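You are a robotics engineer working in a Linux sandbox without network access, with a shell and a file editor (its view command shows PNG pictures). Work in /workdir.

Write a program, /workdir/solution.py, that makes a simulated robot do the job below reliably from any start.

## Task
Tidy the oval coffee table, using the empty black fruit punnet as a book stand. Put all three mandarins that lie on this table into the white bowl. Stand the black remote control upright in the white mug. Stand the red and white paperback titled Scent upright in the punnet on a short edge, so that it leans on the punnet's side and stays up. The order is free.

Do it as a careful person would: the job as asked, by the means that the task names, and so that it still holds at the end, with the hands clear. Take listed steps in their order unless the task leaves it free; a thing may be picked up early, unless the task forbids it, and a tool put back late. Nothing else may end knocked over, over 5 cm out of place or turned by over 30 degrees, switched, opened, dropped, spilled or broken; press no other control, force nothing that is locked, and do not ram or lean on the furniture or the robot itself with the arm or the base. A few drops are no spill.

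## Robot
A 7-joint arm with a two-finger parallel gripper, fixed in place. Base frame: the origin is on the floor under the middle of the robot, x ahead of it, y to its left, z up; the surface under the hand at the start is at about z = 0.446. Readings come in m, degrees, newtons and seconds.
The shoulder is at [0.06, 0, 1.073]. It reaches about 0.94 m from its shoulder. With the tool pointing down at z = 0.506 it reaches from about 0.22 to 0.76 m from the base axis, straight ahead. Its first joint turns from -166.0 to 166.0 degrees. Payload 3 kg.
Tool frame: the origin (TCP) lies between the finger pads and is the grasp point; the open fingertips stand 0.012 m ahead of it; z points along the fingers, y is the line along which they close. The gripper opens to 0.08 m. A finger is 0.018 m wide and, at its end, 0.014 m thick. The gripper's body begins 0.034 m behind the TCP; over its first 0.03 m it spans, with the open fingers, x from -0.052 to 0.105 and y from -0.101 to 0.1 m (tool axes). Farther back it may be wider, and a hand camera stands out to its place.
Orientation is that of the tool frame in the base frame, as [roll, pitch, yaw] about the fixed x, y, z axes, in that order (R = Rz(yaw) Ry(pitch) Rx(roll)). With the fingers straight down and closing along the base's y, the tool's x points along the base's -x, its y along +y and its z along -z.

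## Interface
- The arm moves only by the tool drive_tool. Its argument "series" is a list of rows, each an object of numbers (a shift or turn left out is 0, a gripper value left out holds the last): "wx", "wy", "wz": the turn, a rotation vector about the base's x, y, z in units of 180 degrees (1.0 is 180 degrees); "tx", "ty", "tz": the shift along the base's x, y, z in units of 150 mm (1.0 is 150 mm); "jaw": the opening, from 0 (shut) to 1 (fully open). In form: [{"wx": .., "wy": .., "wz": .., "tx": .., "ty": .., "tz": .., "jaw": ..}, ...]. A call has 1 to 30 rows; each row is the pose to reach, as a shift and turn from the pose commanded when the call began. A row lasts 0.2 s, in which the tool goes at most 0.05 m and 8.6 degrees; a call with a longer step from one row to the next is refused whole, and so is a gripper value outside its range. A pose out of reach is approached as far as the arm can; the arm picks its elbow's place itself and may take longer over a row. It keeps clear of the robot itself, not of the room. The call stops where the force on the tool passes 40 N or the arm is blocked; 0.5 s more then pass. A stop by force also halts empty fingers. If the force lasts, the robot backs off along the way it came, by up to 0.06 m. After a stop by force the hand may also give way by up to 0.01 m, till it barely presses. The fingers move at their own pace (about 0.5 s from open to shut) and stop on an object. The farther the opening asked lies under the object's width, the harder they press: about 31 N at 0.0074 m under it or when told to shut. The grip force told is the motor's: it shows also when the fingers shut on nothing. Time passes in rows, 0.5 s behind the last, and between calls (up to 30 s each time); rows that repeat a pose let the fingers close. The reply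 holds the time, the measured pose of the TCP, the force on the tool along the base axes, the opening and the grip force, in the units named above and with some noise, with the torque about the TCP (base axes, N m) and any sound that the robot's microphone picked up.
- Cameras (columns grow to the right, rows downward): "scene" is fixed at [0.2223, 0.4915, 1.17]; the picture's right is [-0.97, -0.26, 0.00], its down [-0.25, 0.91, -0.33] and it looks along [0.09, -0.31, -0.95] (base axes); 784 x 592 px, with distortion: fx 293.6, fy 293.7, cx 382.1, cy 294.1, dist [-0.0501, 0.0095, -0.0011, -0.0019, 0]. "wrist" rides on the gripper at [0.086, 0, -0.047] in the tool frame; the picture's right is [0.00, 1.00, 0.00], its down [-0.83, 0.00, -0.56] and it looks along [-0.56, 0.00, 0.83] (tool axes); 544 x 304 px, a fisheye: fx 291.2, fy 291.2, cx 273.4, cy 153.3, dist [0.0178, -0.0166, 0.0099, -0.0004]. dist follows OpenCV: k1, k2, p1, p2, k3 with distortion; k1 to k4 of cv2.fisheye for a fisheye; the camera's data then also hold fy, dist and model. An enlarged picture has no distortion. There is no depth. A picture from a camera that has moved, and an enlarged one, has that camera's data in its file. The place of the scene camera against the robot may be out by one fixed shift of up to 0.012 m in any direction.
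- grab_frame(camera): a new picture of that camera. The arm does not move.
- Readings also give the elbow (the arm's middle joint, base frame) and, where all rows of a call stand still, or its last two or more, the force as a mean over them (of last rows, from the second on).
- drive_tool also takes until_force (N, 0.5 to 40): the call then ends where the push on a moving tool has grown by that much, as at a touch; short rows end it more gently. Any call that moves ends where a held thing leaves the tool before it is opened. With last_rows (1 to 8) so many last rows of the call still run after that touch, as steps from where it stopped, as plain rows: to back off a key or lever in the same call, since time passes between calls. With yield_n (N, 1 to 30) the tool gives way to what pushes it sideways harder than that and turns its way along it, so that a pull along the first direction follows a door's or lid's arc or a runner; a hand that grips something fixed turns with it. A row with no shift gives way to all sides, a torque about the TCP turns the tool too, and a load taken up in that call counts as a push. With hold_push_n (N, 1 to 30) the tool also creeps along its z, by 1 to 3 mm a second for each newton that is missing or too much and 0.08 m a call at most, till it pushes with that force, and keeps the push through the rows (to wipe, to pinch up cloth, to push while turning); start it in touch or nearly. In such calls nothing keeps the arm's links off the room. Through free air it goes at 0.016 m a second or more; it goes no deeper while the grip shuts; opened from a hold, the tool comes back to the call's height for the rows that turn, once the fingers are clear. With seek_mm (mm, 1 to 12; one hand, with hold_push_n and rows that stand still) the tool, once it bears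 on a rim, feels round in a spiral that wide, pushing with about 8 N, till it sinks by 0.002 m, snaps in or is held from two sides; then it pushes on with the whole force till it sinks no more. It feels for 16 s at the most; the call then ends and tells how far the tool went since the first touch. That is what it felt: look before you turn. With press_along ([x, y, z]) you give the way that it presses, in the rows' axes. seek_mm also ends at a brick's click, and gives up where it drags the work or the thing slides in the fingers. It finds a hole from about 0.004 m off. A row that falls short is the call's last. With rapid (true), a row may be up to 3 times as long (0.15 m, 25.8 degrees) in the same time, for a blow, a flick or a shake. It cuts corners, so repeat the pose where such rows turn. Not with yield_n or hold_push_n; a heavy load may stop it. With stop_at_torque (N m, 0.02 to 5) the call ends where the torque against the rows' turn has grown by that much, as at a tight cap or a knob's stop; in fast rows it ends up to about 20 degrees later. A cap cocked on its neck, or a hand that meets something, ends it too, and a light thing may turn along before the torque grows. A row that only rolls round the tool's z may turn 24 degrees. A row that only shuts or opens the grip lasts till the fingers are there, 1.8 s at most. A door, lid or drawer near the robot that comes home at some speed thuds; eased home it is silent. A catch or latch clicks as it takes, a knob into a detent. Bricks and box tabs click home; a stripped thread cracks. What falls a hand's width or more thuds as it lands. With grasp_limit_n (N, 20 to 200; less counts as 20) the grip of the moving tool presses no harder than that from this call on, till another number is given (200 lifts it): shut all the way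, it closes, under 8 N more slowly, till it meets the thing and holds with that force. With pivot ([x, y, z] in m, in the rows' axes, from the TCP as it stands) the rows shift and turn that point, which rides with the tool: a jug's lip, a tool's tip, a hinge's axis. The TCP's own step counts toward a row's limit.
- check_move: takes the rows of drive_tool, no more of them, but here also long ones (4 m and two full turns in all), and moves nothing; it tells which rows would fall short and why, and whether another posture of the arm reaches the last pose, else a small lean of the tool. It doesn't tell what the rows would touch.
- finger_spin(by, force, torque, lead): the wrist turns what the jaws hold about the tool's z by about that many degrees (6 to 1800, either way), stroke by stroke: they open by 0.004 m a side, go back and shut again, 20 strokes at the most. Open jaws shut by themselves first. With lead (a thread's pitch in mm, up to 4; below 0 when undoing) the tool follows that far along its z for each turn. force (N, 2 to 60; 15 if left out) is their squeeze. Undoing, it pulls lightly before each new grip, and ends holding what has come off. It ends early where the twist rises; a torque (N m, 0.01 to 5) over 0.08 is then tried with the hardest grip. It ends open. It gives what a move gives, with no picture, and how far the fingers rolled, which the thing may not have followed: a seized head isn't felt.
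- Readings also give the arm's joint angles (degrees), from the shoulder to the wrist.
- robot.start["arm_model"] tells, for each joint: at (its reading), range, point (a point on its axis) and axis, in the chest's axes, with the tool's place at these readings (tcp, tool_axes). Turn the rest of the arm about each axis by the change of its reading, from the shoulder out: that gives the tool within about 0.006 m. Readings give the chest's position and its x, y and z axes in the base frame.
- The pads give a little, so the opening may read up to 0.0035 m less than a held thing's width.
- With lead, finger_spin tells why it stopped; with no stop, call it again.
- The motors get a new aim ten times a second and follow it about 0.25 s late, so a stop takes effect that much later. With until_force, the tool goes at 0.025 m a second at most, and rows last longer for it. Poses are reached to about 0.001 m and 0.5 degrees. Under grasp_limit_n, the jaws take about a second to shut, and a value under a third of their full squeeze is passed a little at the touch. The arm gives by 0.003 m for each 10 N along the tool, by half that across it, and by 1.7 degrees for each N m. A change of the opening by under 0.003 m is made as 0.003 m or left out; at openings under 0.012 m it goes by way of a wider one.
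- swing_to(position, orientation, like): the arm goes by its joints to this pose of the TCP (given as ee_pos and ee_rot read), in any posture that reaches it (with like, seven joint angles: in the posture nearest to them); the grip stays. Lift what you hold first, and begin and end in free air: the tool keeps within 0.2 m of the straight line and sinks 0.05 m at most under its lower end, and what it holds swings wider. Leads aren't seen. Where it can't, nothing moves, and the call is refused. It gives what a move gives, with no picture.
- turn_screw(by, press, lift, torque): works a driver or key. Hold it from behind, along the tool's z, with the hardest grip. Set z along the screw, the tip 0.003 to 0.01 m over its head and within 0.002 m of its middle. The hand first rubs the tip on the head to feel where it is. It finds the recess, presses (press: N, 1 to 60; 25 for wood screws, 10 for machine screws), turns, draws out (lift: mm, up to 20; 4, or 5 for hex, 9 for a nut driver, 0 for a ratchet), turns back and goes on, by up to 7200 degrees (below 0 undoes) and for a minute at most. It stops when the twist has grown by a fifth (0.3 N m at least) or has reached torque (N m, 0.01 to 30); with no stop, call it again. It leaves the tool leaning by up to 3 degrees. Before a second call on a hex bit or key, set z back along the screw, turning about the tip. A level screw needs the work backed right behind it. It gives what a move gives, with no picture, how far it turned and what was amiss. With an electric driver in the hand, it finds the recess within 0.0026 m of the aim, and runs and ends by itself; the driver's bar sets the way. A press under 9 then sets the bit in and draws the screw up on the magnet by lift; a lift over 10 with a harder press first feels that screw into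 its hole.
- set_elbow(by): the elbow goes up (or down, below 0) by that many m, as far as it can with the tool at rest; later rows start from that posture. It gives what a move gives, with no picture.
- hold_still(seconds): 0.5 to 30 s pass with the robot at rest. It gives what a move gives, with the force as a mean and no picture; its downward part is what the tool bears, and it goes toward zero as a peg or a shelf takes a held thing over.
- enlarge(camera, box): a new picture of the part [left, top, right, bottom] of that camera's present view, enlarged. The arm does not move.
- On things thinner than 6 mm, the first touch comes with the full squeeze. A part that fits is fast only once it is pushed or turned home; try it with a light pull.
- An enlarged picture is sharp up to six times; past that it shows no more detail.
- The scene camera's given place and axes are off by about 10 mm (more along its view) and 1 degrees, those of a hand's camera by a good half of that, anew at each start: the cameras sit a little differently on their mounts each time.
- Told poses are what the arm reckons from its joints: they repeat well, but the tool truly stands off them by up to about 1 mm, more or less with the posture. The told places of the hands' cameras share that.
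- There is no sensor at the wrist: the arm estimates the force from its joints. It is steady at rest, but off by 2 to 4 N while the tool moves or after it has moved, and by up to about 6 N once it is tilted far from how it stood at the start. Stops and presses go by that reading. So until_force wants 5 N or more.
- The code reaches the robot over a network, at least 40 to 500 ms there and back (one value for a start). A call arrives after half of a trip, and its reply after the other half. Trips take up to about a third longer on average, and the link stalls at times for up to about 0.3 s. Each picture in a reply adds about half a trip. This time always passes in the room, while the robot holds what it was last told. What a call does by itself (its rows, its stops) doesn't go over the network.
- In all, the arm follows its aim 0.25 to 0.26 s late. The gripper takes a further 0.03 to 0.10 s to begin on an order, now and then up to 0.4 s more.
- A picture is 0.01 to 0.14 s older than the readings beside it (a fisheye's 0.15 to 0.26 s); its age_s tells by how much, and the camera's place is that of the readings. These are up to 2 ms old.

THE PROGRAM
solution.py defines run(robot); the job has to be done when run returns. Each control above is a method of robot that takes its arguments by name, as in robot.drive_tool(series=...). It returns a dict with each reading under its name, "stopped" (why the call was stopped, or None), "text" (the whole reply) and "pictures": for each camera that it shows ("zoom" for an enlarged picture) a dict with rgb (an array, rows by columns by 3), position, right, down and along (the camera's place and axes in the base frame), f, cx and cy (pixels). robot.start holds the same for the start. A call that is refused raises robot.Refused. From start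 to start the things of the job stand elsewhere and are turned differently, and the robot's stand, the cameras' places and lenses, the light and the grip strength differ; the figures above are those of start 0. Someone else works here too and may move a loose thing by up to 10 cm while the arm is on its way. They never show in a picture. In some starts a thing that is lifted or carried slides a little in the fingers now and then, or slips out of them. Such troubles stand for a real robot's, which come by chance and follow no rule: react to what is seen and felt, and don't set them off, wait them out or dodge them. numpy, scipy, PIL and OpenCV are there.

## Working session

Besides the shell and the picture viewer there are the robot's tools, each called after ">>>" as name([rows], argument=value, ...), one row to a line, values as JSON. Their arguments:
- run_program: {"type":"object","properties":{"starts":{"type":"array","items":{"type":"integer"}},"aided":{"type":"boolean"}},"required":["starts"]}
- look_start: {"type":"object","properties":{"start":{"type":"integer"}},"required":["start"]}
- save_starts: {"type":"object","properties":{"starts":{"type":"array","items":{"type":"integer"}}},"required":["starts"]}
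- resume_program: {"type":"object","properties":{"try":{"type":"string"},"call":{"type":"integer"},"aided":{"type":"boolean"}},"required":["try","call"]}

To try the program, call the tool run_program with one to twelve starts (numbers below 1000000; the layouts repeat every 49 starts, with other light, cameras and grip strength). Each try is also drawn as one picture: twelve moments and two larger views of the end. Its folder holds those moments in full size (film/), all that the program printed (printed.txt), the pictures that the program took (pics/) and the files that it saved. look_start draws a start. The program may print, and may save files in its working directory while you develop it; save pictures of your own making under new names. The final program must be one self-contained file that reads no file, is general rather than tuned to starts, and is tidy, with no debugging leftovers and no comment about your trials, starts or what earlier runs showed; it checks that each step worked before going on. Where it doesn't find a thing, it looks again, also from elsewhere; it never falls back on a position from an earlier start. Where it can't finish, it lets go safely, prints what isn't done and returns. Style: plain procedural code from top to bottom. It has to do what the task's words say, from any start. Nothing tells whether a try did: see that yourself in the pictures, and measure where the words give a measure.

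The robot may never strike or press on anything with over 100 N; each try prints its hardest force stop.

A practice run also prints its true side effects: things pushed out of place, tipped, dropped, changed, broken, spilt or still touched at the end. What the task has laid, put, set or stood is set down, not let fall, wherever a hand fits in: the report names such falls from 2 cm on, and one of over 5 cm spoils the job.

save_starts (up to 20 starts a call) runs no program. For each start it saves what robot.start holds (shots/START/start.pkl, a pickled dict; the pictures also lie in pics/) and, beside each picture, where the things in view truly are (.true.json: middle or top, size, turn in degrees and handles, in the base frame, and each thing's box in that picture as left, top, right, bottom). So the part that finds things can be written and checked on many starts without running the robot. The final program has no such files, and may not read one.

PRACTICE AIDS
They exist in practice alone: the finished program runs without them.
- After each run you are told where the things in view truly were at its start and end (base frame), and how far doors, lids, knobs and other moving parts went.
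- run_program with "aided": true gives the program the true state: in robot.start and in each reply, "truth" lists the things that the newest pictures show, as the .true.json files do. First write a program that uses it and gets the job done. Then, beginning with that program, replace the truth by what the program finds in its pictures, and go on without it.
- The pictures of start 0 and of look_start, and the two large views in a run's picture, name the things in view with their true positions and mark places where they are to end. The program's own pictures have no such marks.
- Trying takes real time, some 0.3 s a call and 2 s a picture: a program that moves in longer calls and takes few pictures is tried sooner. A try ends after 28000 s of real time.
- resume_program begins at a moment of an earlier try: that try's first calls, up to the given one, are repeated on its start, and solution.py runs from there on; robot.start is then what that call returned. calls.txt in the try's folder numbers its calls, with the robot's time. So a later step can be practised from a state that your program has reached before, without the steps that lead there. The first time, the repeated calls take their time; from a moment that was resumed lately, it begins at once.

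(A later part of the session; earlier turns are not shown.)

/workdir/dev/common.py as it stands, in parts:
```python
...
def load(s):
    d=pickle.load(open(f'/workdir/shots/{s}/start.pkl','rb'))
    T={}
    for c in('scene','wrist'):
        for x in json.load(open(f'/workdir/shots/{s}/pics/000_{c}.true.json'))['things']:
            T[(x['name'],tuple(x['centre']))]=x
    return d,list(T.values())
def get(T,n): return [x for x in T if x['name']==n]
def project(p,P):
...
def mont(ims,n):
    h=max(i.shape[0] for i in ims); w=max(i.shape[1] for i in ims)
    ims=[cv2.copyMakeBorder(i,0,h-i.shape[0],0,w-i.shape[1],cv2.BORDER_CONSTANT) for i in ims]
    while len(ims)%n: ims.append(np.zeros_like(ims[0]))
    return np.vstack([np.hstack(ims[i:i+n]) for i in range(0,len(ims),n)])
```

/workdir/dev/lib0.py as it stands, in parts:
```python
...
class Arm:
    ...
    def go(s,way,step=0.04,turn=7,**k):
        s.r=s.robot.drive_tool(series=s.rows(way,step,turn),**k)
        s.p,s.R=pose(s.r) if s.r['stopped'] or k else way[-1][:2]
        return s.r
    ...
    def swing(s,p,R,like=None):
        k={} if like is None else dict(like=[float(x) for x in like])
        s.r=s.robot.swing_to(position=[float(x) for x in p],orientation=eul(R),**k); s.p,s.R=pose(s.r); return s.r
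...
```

View /workdir/view/a.jpg

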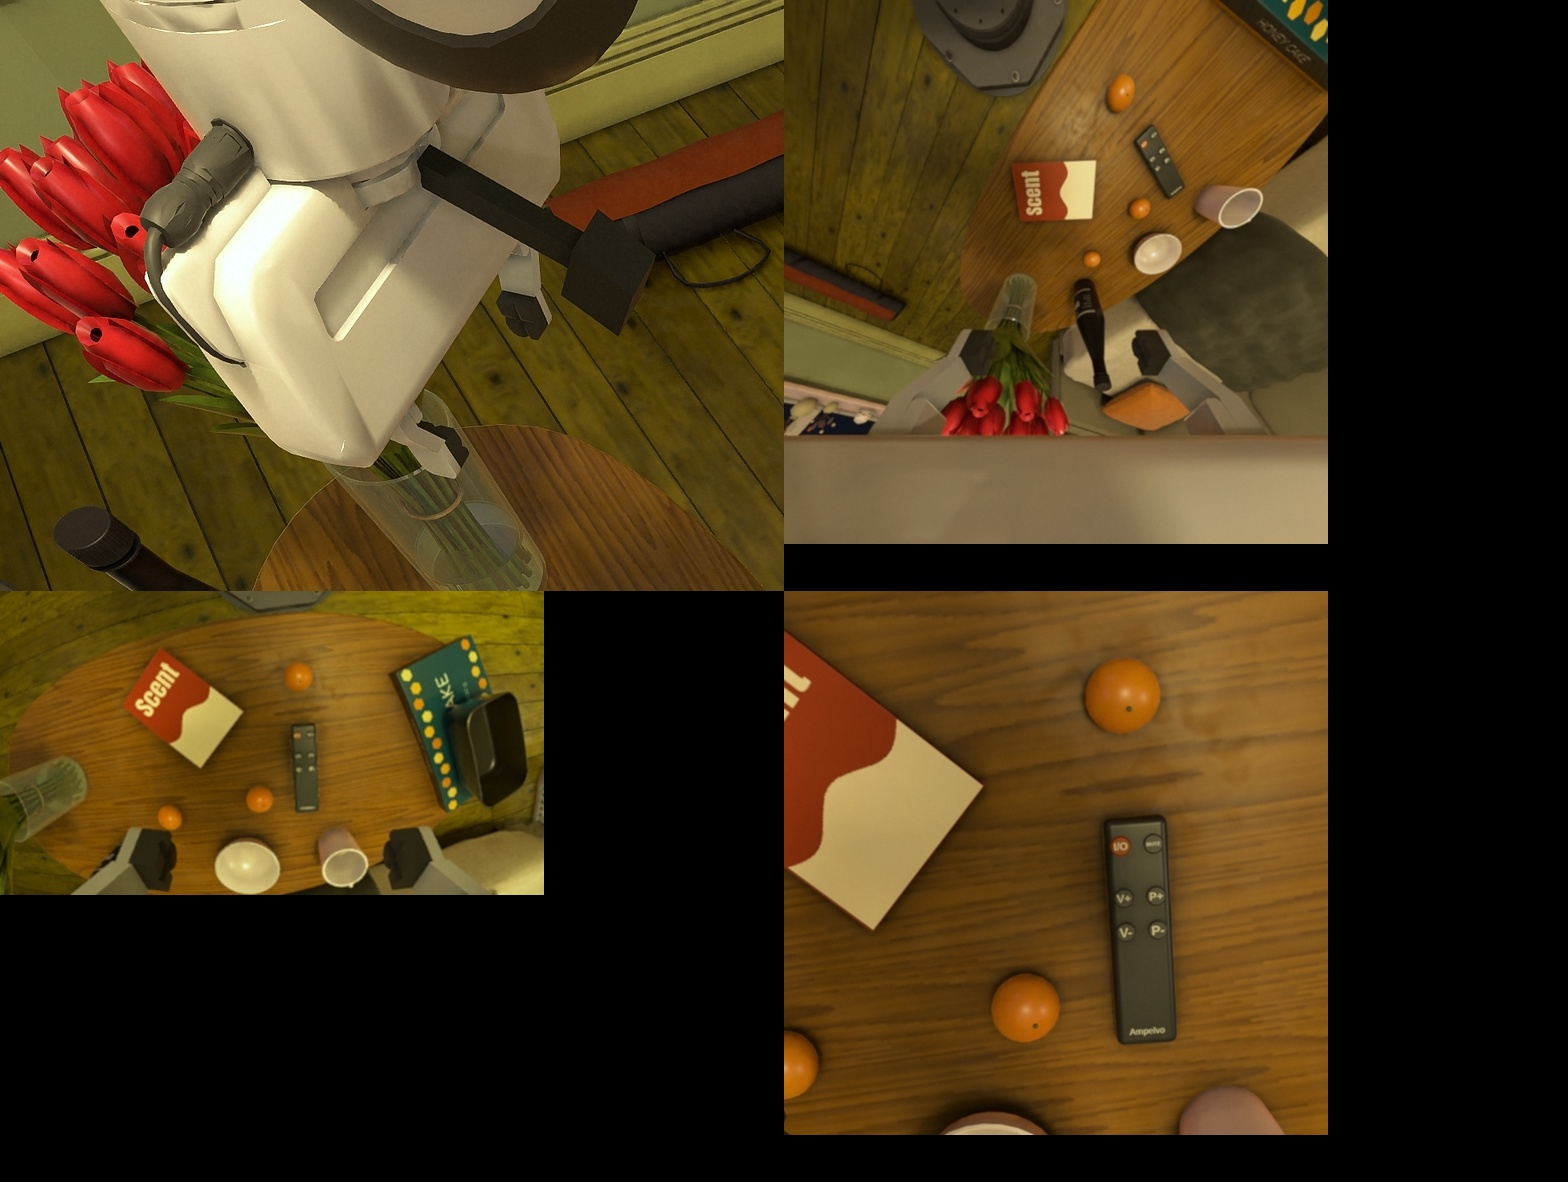

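```bash
cd /workdir; cat >> dev/common.py <<'E'
def rays(p,uv):
    uv=np.asarray(uv,float).reshape(-1,1,2); K=np.array([[p['f'],0,p['cx']],[0,p.get('fy',p['f']),p['cy']],[0,0,1]])
    if p.get('dist') is None: n=cv2.undistortPoints(uv,K,None)
    elif p['model']=='fisheye': n=cv2.fisheye.undistortPoints(uv,K,np.array(p['dist']))
    else: n=cv2.undistortPoints(uv,K,np.array(p['dist']))
    n=n.reshape(-1,2); return n[:,:1]*p['right']+n[:,1:]*p['down']+p['along']
def onplane(p,uv,z):
    d=rays(p,uv); return p['position']+d*((z-p['position'][2])/d[:,2:])
def loadpic(base):
    p=json.load(open(base+'.json'))
    for k in('position','right','down','along'): p[k]=np.array(p[k])
    p['rgb']=cv2.imread(base+'.png')[:,:,::-1].copy(); return p
E
python3 - <<'E'
import sys; sys.path.insert(0,'dev')
from common import *
p=load(0)[0]['pictures']['scene']
print(onplane(p,[(489,97),(665,125),(454,236),(652,280),(657,257)],0.74).round(3))
print(onplane(p,[(463,293),(407,290),(520,300)],0.02).round(3))
p=load(4)[0]['pictures']['scene']
print(onplane(p,np.array([(926,1046),(1148,1064),(1164,941),(1022,945)])-[784,592],0.74).round(3))
p=load(8)[0]['pictures']['scene']
print(onplane(p,np.array([(1812,370),(1776,237)])-[1568,0],0.74).round(3))
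ims=[]
for s in (4,8,9,10):
    p=load(s)[0]['pictures']['scene']; im=p['rgb'][:,:,::-1].copy()
    def box(lo,hi,c):
        for i in range(8):
            for b in (1,2,4):
                if not i&b:
                    A=np.array([(hi if i>>k&1 else lo)[k] for k in range(3)]);B=np.array([(hi if (i|b)>>k&1 else lo)[k] for k in range(3)])
                    uv=project(p,np.linspace(A,B,20)); uv=uv[np.abs(uv).max(1)<2000]
                    cv2.polylines(im,[uv.astype(np.int32)],False,c,1)
    box([-0.19,-0.15,0.70],[0.15,0.15,0.74],(0,255,0)); box([-0.06,-0.06,0.1],[0.06,0.06,0.70],(255,255,0))
    ims.append(im)
cv2.imwrite('view/a.jpg',mont(ims,2))
E
```

```text
[[ 0.159 -0.13   0.74 ]
 [-0.209 -0.162  0.74 ]
 [ 0.172  0.218  0.74 ]
 [-0.162  0.209  0.74 ]
 [-0.172  0.162  0.74 ]]
[[ 0.002  0.016  0.02 ]
 [ 0.231  0.064  0.02 ]
 [-0.236 -0.017  0.02 ]]
[[-0.188 -0.125  0.74 ]
 [ 0.163 -0.123  0.74 ]
 [ 0.157  0.213  0.74 ]
 [-0.169  0.167  0.74 ]]
[[ 0.176 -0.142  0.74 ]
 [ 0.166  0.18   0.74 ]]
```

View /workdir/view/a.jpg

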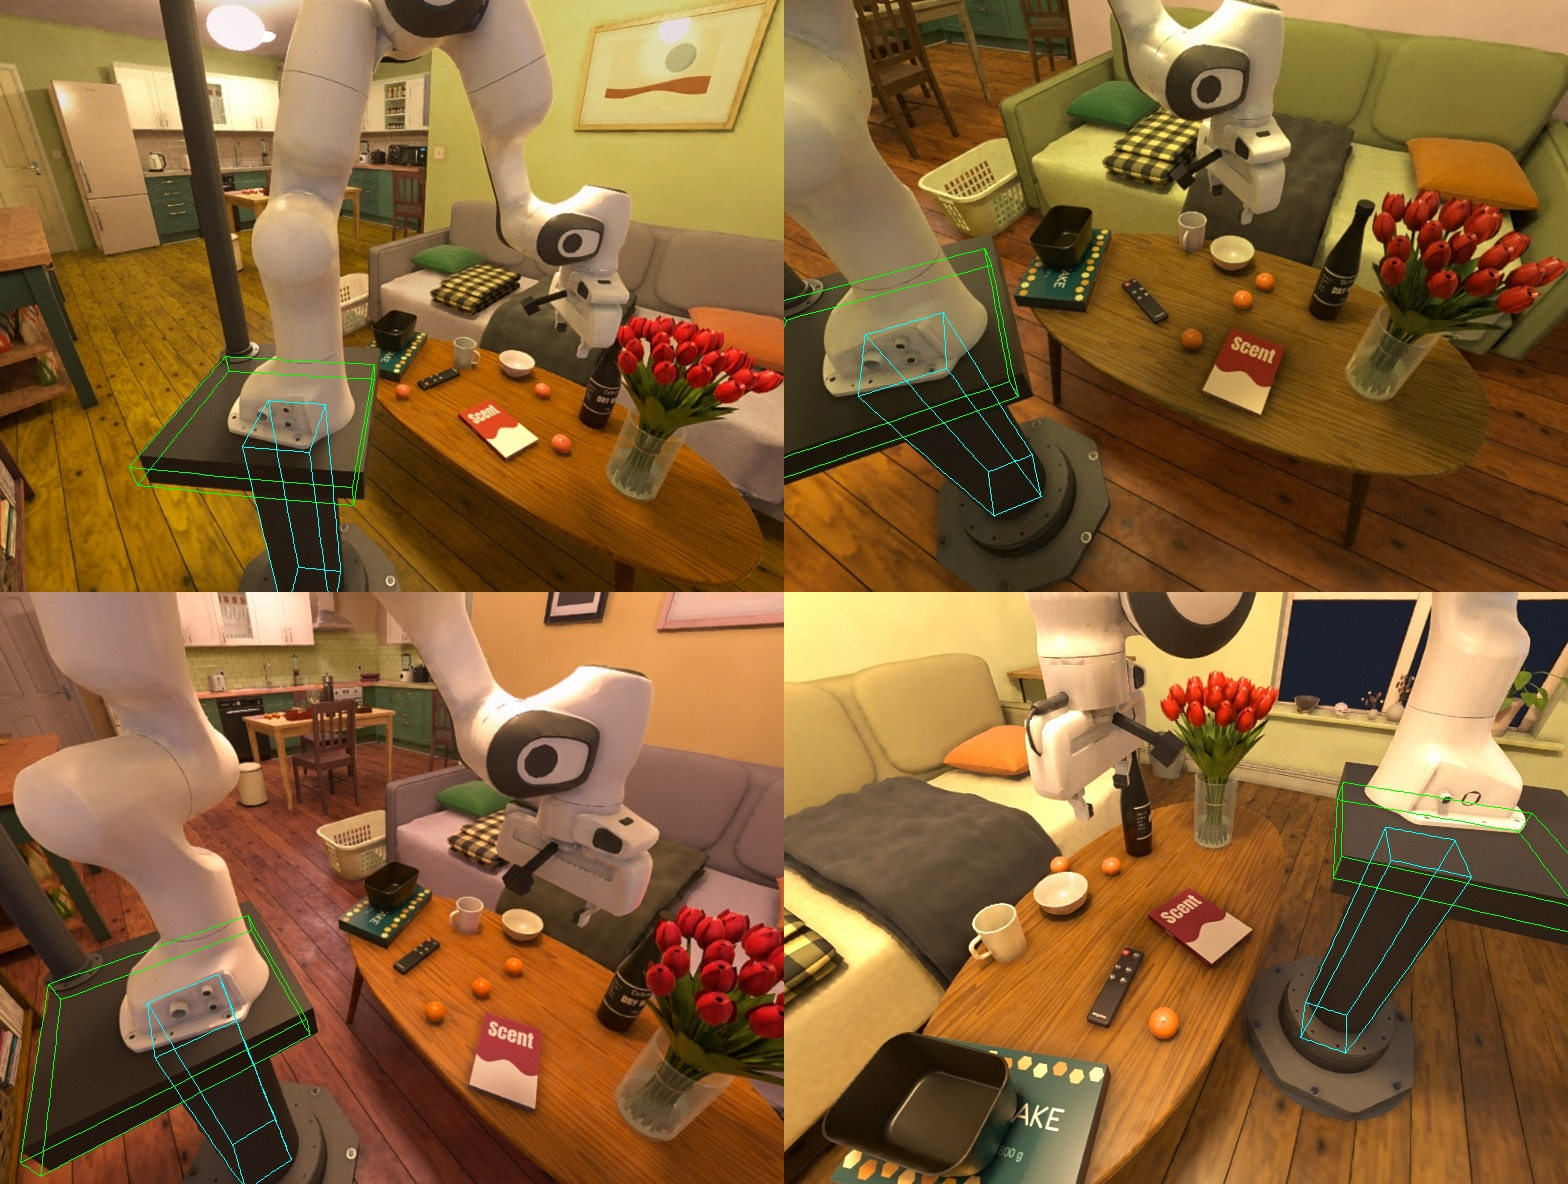

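```bash
cd /workdir; mkdir -p src; cat > src/10_arm.py <<'E'


# ---------------------------------------------------------------- geometry

def unit(angle):
    """Level unit vectors at these headings."""
    return np.stack([np.cos(angle), np.sin(angle), np.zeros_like(angle, float)], -1)


def heading(vector):
    return np.arctan2(vector[1], vector[0])


def wrap(angle):
    return (angle + np.pi) % (2 * np.pi) - np.pi


def turn(vector):
    return Rotation.from_rotvec(vector).as_matrix()


def turn_vector(matrix):
    return Rotation.from_matrix(matrix).as_rotvec()


def tool_axes(facing, tilt=0.0, toward=0.0):
    """Fingers down with the camera looking along `facing`, then swung by `tilt` to point `toward`."""
    return turn(-unit(toward + np.pi / 2) * tilt) @ turn(UP * facing) @ np.diag([-1.0, 1.0, -1.0])


def between(a, b, share):
    """The pose at that share of the straight way from pose a to pose b."""
    return a[0] + (b[0] - a[0]) * share, turn(turn_vector(b[1] @ a[1].T) * share) @ a[1]


def steps_along(poses, step, angle):
    """Poses along the legs between these, no farther apart than step and angle; the first is left out."""
    out = []
    for a, b in zip(poses, poses[1:]):
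        count = max(np.linalg.norm(b[0] - a[0]) / step, np.linalg.norm(turn_vector(b[1] @ a[1].T)) / angle, 1)
        count = int(np.ceil(count - 1e-6))
        out += [between(a, b, (i + 1) / count) + tuple(b[2:]) for i in range(count)]
    return out


# ---------------------------------------------------------------- model of the arm

def build_arm(start):
    """The kinematic chain, with balls that cover the links, from the robot's own description."""
    told = start["arm_model"]
    chest, chest_axes = np.array(start["chest position"]), np.array(start["chest axes"])
    points = np.array(told["point"]) @ chest_axes + chest
    axes = np.array(told["axis"]) @ chest_axes
    axes /= np.linalg.norm(axes, axis=1, keepdims=True)
    elbow, wrist, flange = points[3], points[4], points[6]
    knuckle = flange + axes[6] * ((wrist - flange) @ axes[6])
    balls = [(3, elbow + axes[3] * side, 0.065) for side in (-0.05, 0.05)]
    balls += [(4, wrist - axes[4] * back, 0.062) for back in (0.0, 0.22, 0.3, 0.38)]
    balls += [(4, wrist - axes[4] * back + axes[5] * side, radius) for back, side, radius in
              ((0.0, -0.07, 0.06), (0.08, -0.08, 0.04), (0.15, -0.06, 0.05))]
    balls += [(5, knuckle + axes[6] * ahead, 0.05) for ahead in (-0.04, 0.01, 0.06)]
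    return dict(points=points, axes=axes, at=np.radians(told["at"]), range=np.radians(told["range"]),
                tcp=np.array(start["ee_pos"]), tool=Rotation.from_euler("xyz", start["ee_rot"], True).as_matrix(),
                balls=balls, shoulder=points[0])


def forward(arm, joints):
    """For rows of joint angles: TCP, tool axes, Jacobian and the motion (turn, shift) of every link."""
    count = len(joints)
    rot, shift = np.tile(np.eye(3), (count, 1, 1)), np.zeros((count, 3))
    links, axes, points = [], [], []
    for axis, point, angle in zip(arm["axes"], arm["points"], (joints - arm["at"]).T):
        axes.append(rot @ axis)
        points.append(rot @ point + shift)
        rot = rot @ turn(angle[:, None] * axis)
        shift = points[-1] - rot @ point
        links.append((rot, shift))
    tcp = rot @ arm["tcp"] + shift
    axes, points = np.stack(axes, 1), np.stack(points, 1)
    jacobian = np.concatenate([np.cross(axes, tcp[:, None] - points), axes * LEVER], 2).transpose(0, 2, 1)
    return tcp, rot @ arm["tool"], jacobian, links


def inverse(arm, joints, place, axes, rounds):
    """Joint angles near the given ones that reach these poses, and the error that is left in each."""
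    for left in range(rounds, -1, -1):
        tcp, tool, jacobian, _ = forward(arm, joints)
        error = np.concatenate([place - tcp, turn_vector(axes @ tool.transpose(0, 2, 1)) * LEVER], 1)
        size = np.linalg.norm(error, axis=1)
        if not left or size.max() < 2e-4:
            return joints, size
        square = jacobian @ jacobian.transpose(0, 2, 1) + (1e-5 + 0.05 * size ** 2)[:, None, None] * np.eye(6)
        step = (jacobian.transpose(0, 2, 1) @ np.linalg.solve(square, error[..., None]))[..., 0]
        step /= np.maximum(1, np.abs(step).max(1, keepdims=True) / 0.5)
        joints = np.clip(joints + step, *arm["range"].T)
E
cat > src/00_head.py <<'E'
import cv2
import numpy as np
from scipy.spatial.transform import Rotation

UP = np.array([0.0, 0.0, 1.0])
LEVER = 0.3                 # m, weighs a turn against a shift
E
cat src/00_head.py src/10_arm.py > dev/t1.py; cat >> dev/t1.py <<'E'
if __name__=='__main__':
    from common import *
    import time
    d=load(0)[0]; arm=build_arm(d)
    q=np.radians([[13.2, 49.6, 15.9, 123.3, -56.4, 14.5, -45.2],[44.3, 46.6, -3.0, 127.4, 21.8, 6.4, -13.7],[31.7, 21.9, 12.5, 118.7, -3.4, 62.9, 6.3]])
    p,R,J,L=forward(arm,q); print(p,Rotation.from_matrix(R).as_euler('xyz',True))
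    for s in range(1,60):
        e=load(s)[0]; p,R,_,_=forward(arm,np.radians([e['arm_model']['at']]))
        print(s,np.round((p[0]-e['ee_pos'])*1000,1),e['chest position'],e['joint angles']) if s<8 else 0
    t=time.time(); inverse(arm,np.tile(q[0],(1000,1)),np.tile([0.5,0.3,0.6],(1000,1))+np.random.rand(1000,3),np.tile(tool_axes(0.),(1000,1,1)),20); print(time.time()-t)
E
cd dev; python3 t1.py; cd ..; cat src/00_head.py src/10_arm.py dev/lib0.py - > solution.py <<'E'
def run(robot):
    a=Arm(robot); arm=build_arm(robot.start); np.set_printoptions(precision=1,suppress=True,linewidth=150)
    def Q(): return np.radians([a.r['joint angles']])
    def sw(p,R,seed):
        q,e=inverse(arm,np.radians([seed]),np.array([p]),R[None],60)
        try: a.swing(p,R,like=np.degrees(q[0]))
        except robot.Refused as x: print('refused',x); return
        print('swing want',np.degrees(q[0]),e*1000,'got',a.r['joint angles'],a.r['time'],(a.p-p)*1000)
    def dr(p,R,**k):
        q=Q()
        for w in steps_along([(a.p,a.R),(np.array(p),R)],0.02,0.06): q,e=inverse(arm,q,w[0][None],w[1][None],5)
        a.go([(np.array(p),R)],**k); print('drive pred',np.degrees(q[0]),e*1000,'got',a.r['joint angles'],a.r['time'],(np.array(a.r['ee_pos'])-p)*1000,a.r['stopped'],a.r['ft_force'])
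    sw([0.45,0.3,0.7],tool_axes(0.6),[60,20,-30,130,0,30,0])
    dr([0.45,0.3,0.55],tool_axes(0.6))
    dr([0.45,0.3,0.7],tool_axes(0.6))
    sw([0.45,0.3,0.7],tool_axes(0.6),[0,20,30,130,0,30,0])
    dr([0.45,0.3,0.55],tool_axes(0.6))
    dr([0.35,0.3,0.55],tool_axes(0.6))
    dr([0.35,0.3,0.55],tool_axes(2.0))
    dr([0.35,0.3,0.55],tool_axes(0.))
    dr([0.45,0.3,0.7],tool_axes(0.6))
    dr([0.45,0.3,0.7],tool_axes(0.6,0.8,0.6))
    dr([0.45,0.3,0.6],tool_axes(0.6,0.8,0.6))
    dr([0.45,0.3,0.6],tool_axes(0.6,0.8,2.1))
    dr([0.45,0.3,0.6],tool_axes(0.6,0.8,3.6))
    dr([0.45,0.3,0.7],tool_axes(0.6))
    for az in (1.0,1.4):
      for tilt in (45,70,90):
        R=tool_axes(az+np.pi/2,np.radians(tilt),az)
        sw([0.45,0.02,0.62],R,[-20,50,0,120,-90,60,0])
        dr([0.45,0.02,0.5],R); dr([0.45,0.02,0.62],R)
        robot.grab_frame(camera='scene')
E
```

```text
[[0.44975827 0.30018296 0.65019653]
 [0.45009604 0.30037122 0.65032409]
 [0.41964061 0.35017651 0.87030862]] [[-1.79928393e+02  3.66039341e-02 -5.56489801e+01]
 [ 1.79809769e+02  1.13124738e-01 -1.45772345e+02]
 [-1.79960262e+02 -2.29435577e+01 -1.39914354e+02]]
1 [ 0.1  0.1 -0.2] [-0.0, 0.0, 1.073] [70.2, 22.4, -0.1, 132.5, 0.0, 25.0, 70.1]
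2 [ 0.   0.  -0.1] [-0.0, -0.0003, 1.073] [7.4, 17.9, 0.5, 137.2, -0.3, 25.0, 8.2]
3 [ 0.1  0.1 -0.2] [0.0001, 0.0, 1.0731] [72.4, 10.8, -0.3, 140.3, 0.1, 28.9, 72.0]
4 [ 0.  -0.  -0.3] [-0.0001, 0.0, 1.0732] [12.6, 15.3, 0.4, 137.3, -0.3, 27.5, 13.3]
5 [-0.   0.  -0.1] [0.0001, -0.0001, 1.0729] [74.8, 7.5, 0.7, 158.6, -0.4, 13.9, 75.8]
6 [ 0.   0.1 -0. ] [0.0, -0.0001, 1.0731] [61.9, 12.8, 0.2, 134.0, -0.1, 33.2, 62.1]
7 [ 0. -0. -0.] [-0.0001, -0.0001, 1.073] [63.3, 0.5, 0.9, 148.0, 0.0, 31.5, 64.1]
0.053377628326416016
```

>>> run_program(starts=[0])

```text
start 0: the program ran to its end; ended at 84 s after 38 calls; force stops 0; side effects: none; picture: runs/005_start0/film.png
truly, at the start (base frame, m): mandarin middle [0.54, 0.415, 0.466], turned -87.0 degrees; rice bowl middle [0.654, 0.48, 0.474], turned 178.0 degrees; mandarin middle [0.684, 0.311, 0.466], turned 148.0 degrees; television remote middle [0.448, 0.444, 0.454], turned 134.0 degrees; mug middle [0.531, 0.609, 0.492], turned 61.0 degrees; paperback middle [0.506, 0.204, 0.454], turned 92.0 degrees; fruit punnet middle [0.197, 0.654, 0.532], turned -116.0 degrees; mandarin middle [0.335, 0.328, 0.466], turned -127.0 degrees; bottle cap middle [0.803, 0.299, 0.754], turned 19.0 degrees; tied tulip bunch middle [0.815, 0.099, 0.663], turned -131.0 degrees; wine bottle middle [0.803, 0.299, 0.602], turned 19.0 degrees
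truly, at the end (base frame, m): mandarin middle [0.54, 0.415, 0.466], turned -87.0 degrees; rice bowl middle [0.654, 0.48, 0.474], turned 178.0 degrees; mandarin middle [0.684, 0.311, 0.466], turned 148.0 degrees; television remote middle [0.448, 0.444, 0.454], turned 134.0 degrees; mug middle [0.531, 0.609, 0.492], turned 61.0 degrees; paperback middle [0.506, 0.204, 0.454], turned 92.0 degrees; fruit punnet middle [0.197, 0.654, 0.532], turned -116.0 degrees; mandarin middle [0.335, 0.328, 0.466], turned -127.0 degrees; flower vase middle [0.794, 0.086, 0.544], turned -131.0 degrees; tied tulip bunch middle [0.815, 0.099, 0.663], turned -131.0 degrees; remote power button middle [0.41, 0.391, 0.465], slid to -0.0 (shut 0.0, open 0.002); remote mute button middle [0.395, 0.407, 0.465], slid to -0.0 (shut 0.0, open 0.002); remote volume up button middle [0.436, 0.417, 0.465], slid to -0.0 (shut 0.0, open 0.002); remote channel up button middle [0.421, 0.432, 0.465], slid to -0.0 (shut 0.0, open 0.002); remote volume down button middle [0.453, 0.433, 0.465], slid to -0.0 (shut 0.0, open 0.002)
truly, parts that move: remote power button slides from 0 (shut) to 2 (open) mm: -0 at the start, -0 to -0 on the way, -0 at the end; remote volume up button slides from 0 (shut) to 2 (open) mm: -0 at the start, -0 to -0 on the way, -0 at the end; remote mute button slides from 0 (shut) to 2 (open) mm: -0 at the start, -0 to -0 on the way, -0 at the end; remote volume down button slides from 0 (shut) to 2 (open) mm: -0 at the start, -0 to -0 on the way, -0 at the end; remote channel up button slides from 0 (shut) to 2 (open) mm: -0 at the start, -0 to -0 on the way, -0 at the end; remote channel down button slides from 0 (shut) to 2 (open) mm: -0 at the start, -0 to -0 on the way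, -0 at the end
[ 0.4 -0.5 26.7] None [3.1, 0.0, -0.3]
drive pred [ -78.    86.1   32.9  120.6 -132.1   -4.1  -82.7] [0.] got [-78.5, 81.8, 34.3, 124.6, -130.9, -3.8, -81.5] 42.3 [ 0.1 -0.2 27.1] None [1.6, -0.1, -1.7]
swing want [ -78.6   99.    30.6  102.2 -142.7  -32.3  -79.4] [21.9] got [-86.4, 86.8, 43.1, 132.8, 51.2, 15.1, 94.6] 47.9 [-0.1  0.3  0.4]
drive pred [-78.6  99.   35.  113.1  46.1  22.5  93. ] [10.4] got [-64.3, 91.7, 28.6, 110.2, 68.2, 35.3, 82.0] 49.5 [ 0.2 -0.2 -0.3] None [-0.3, 1.5, 1.3]
drive pred [-71.1  74.8  36.3 129.8  75.1  30.4  81.4] [0.] got [-71.2, 75.0, 36.2, 129.7, 75.1, 30.2, 81.2] 50.9 [-0.2 -0.5 -0.7] None [0.2, 0.3, -1.2]
swing want [ -81.3   99.    32.7   88.7 -148.1  -33.   -77.1] [222.4] got [-77.6, 85.3, 32.0, 122.2, 56.2, 49.7, 88.8] 52.6 [-0.5  0.4  0. ]
drive pred [-69.7  99.   26.   99.7  52.9  56.6  89.2] [27.5] got [-58.3, 96.9, 19.7, 98.2, 65.6, 65.7, 84.8] 54.2 [ 0.6 -1.   0.2] None [0.4, -0.7, 1.7]
drive pred [-63.2  77.7  24.  121.   70.5  61.9  82.5] [0.] got [-62.6, 77.2, 23.7, 121.3, 71.3, 61.8, 82.4] 55.7 [ 0.3 -0.7  0.5] None [-0.7, 1.7, -1.0]
swing want [ -54.9   80.4   29.8  101.4 -164.   -27.6  -48.4] [0.1] got [-51.7, 78.5, 25.1, 102.2, -152.8, -28.9, -58.2] 62.3 [ 0.1 -0.2  0.4]
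drive pred [ -46.4   99.    21.4   77.4 -153.2  -33.   -61.2] [6.] got [-46.6, 98.7, 21.0, 78.8, -151.8, -32.8, -62.3] 64.0 [-1.2  1.1  1. ] None [0.7, -1.1, 0.7]
drive pred [ -51.6   78.4   24.8  102.6 -151.6  -28.7  -59.3] [0.] got [-49.5, 77.3, 21.7, 103.7, -144.2, -29.5, -65.5] 65.4 [-0.4 -0.4 -0.2] None [0.6, -0.1, 0.7]
swing want [ -62.8   99.    34.3   82.6 -164.   -33.   -56.6] [130.2] got [-97.8, 98.7, 42.2, 126.0, -31.1, 34.7, -204.8] 70.0 [-0.4  0.4  0.7]
drive pred [ -91.2   99.    37.9  108.2  -26.7   36.9 -209. ] [120.8] got [-94.6, 98.8, 41.1, 123.0, -27.1, 34.5, -208.5] 71.0 [  0.1  -0.4 100.1] None [0.3, 0.6, 2.5]
drive pred [ -95.7   96.8   42.   126.2  -27.    33.6 -207.5] [0.] got [-100.8, 86.8, 49.4, 139.3, -26.4, 32.8, -199.1] 72.3 [ -0.6   0.1 100. ] None [-1.1, 0.7, -1.0]
swing want [ -69.2   99.    37.9   73.6 -163.9  -33.   -59.8] [311.7] got [-68.4, 83.0, 30.9, 113.2, 35.1, 60.2, 106.7] 80.9 [-0.1  0.2 -0.3]
drive pred [-61.4  99.   26.1  89.2  32.5  66.6 105.5] [23.9] got [-47.1, 96.1, 15.9, 87.2, 50.8, 75.6, 97.4] 82.2 [ 0.  -0.7  0. ] None [-1.2, 1.6, 2.4]
drive pred [-50.4  75.   18.6 111.2  54.3  72.3  96.1] [0.] got [-49.8, 74.6, 18.2, 111.5, 55.0, 72.4, 95.9] 83.6 [-0.1  0.1  0.7] None [-0.5, 2.5, -1.4]
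```

```bash
cd /workdir; head -18 runs/005_start0/printed.txt
```

```text
swing want [ 47.3  38.3  -6.1 131.8  20.9  10.8 -12.6] [0.1] got [46.7, 38.2, -5.7, 132.0, 19.4, 10.3, -11.3] 1.7 [0.2 0.6 0.5]
drive pred [ 41.4  63.6  -0.4 115.5  20.    1.  -13.1] [0.] got [41.2, 63.5, -0.3, 115.6, 19.0, 1.1, -12.2] 3.3 [-0.1 -0.3  0.5] None [-0.4, 0.8, 0.7]
drive pred [ 46.1  38.2  -5.4 132.   18.6  10.5 -10.8] [0.] got [46.3, 38.3, -5.5, 132.0, 19.8, 10.4, -11.9] 4.8 [-0.1 -0.7 -0.6] None [1.2, -0.6, -1.5]
swing want [ 26.3  38.5   7.2 131.6 -23.9  11.1  21. ] [0.1] got [26.7, 38.5, 6.9, 131.7, -23.0, 11.0, 20.4] 6.8 [ 0.1 -0.3 -0.4]
drive pred [ 32.7  63.7   0.6 115.2 -24.    1.4  22.6] [0.] got [32.7, 63.5, 0.8, 115.2, -23.2, 1.6, 21.9] 8.4 [0.5 0.5 1. ] None [2.8, 0.9, 0.0]
drive pred [ 46.3  62.   -3.9 127.8 -20.  -10.2  29.8] [0.] got [46.4, 61.8, -3.8, 128.0, -19.1, -10.3, 29.2] 9.7 [-0.1  0.3  1.1] None [2.4, 0.5, 0.2]
drive pred [ 45.3  63.1  -8.5 121.9 -58.2  -8.8 -15.3] [0.1] got [44.8, 62.9, -7.9, 122.1, -57.2, -8.5, -16.9] 13.2 [-0.7  0.3  0.3] None [1.6, -1.6, -0.8]
drive pred [ 45.9  61.8  -0.2 128.6  -1.2 -10.4  47. ] [0.1] got [46.2, 61.8, 0.0, 128.8, 0.9, -10.9, 45.6] 17.3 [-0.2 -0.4  0.7] None [1.4, -1.5, 0.4]
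drive pred [ 29.2  38.2   5.3 132.  -18.1  10.5  16.7] [0.] got [27.9, 38.2, 6.1, 131.9, -22.0, 10.7, 19.6] 19.1 [-0.3 -0.2  0.6] None [1.0, -1.0, 0.8]
drive pred [ 58.5  55.6 -17.2 144.4  -0.  -33.   19.9] [191.6] got [122.1, 84.4, -54.6, 134.4, 163.6, 43.1, -83.8] 23.6 [0.  0.9 0.3] None [0.2, -0.1, -1.2]
drive pred [122.   99.  -47.1 122.1 164.   40.6 -83.7] [77.4] got [128.7, 94.1, -54.9, 134.9, 163.7, 46.0, -72.4] 24.7 [-0.1  0.4 96.6] None [-0.4, 0.9, -0.7]
drive pred [ 87.   94.5 -57.3 112.9 128.7 103.7 -69. ] [0.] got [86.5, 78.2, -61.5, 120.7, 111.6, 102.1, -70.6] 27.2 [-0.6  0.4 96.6] None [0.4, 1.1, 0.2]
drive pred [ 81.3  99.  -63.8  77.9  75.5 104.6 -32.1] [6.8] got [81.4, 83.7, -60.5, 86.4, 59.4, 104.8, -32.6] 29.8 [-0.3  0.2 96.9] None [0.2, -0.7, 1.3]
drive pred [108.4  76.2 -61.7 125.   94.6  59.1 -48.8] [0.] got [114.3, 71.3, -74.3, 129.4, 82.7, 67.9, -45.0] 32.1 [ 0.2  0.4 96.4] None [1.3, 0.4, -1.6]
swing want [ -73.8   84.6   36.7  115.1 -164.    -7.   -44.9] [0.2] got [-74.0, 84.7, 35.6, 115.6, -157.9, -7.1, -51.8] 39.2 [-0.1  0.2  0.1]
drive pred [ -70.2   99.    31.5   93.7 -160.9  -11.8  -56.8] [49.] got [-72.3, 98.7, 27.7, 103.7, -131.8, -9.6, -86.4] 40.9 [ 0.4 -0.5 26.7] None [3.1, 0.0, -0.3]
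drive pred [ -78.    86.1   32.9  120.6 -132.1   -4.1  -82.7] [0.] got [-78.5, 81.8, 34.3, 124.6, -130.9, -3.8, -81.5] 42.3 [ 0.1 -0.2 27.1] None [1.6, -0.1, -1.7]
swing want [ -78.6   99.    30.6  102.2 -142.7  -32.3  -79.4] [21.9] got [-86.4, 86.8, 43.1, 132.8, 51.2, 15.1, 94.6] 47.9 [-0.1  0.3  0.4]
```

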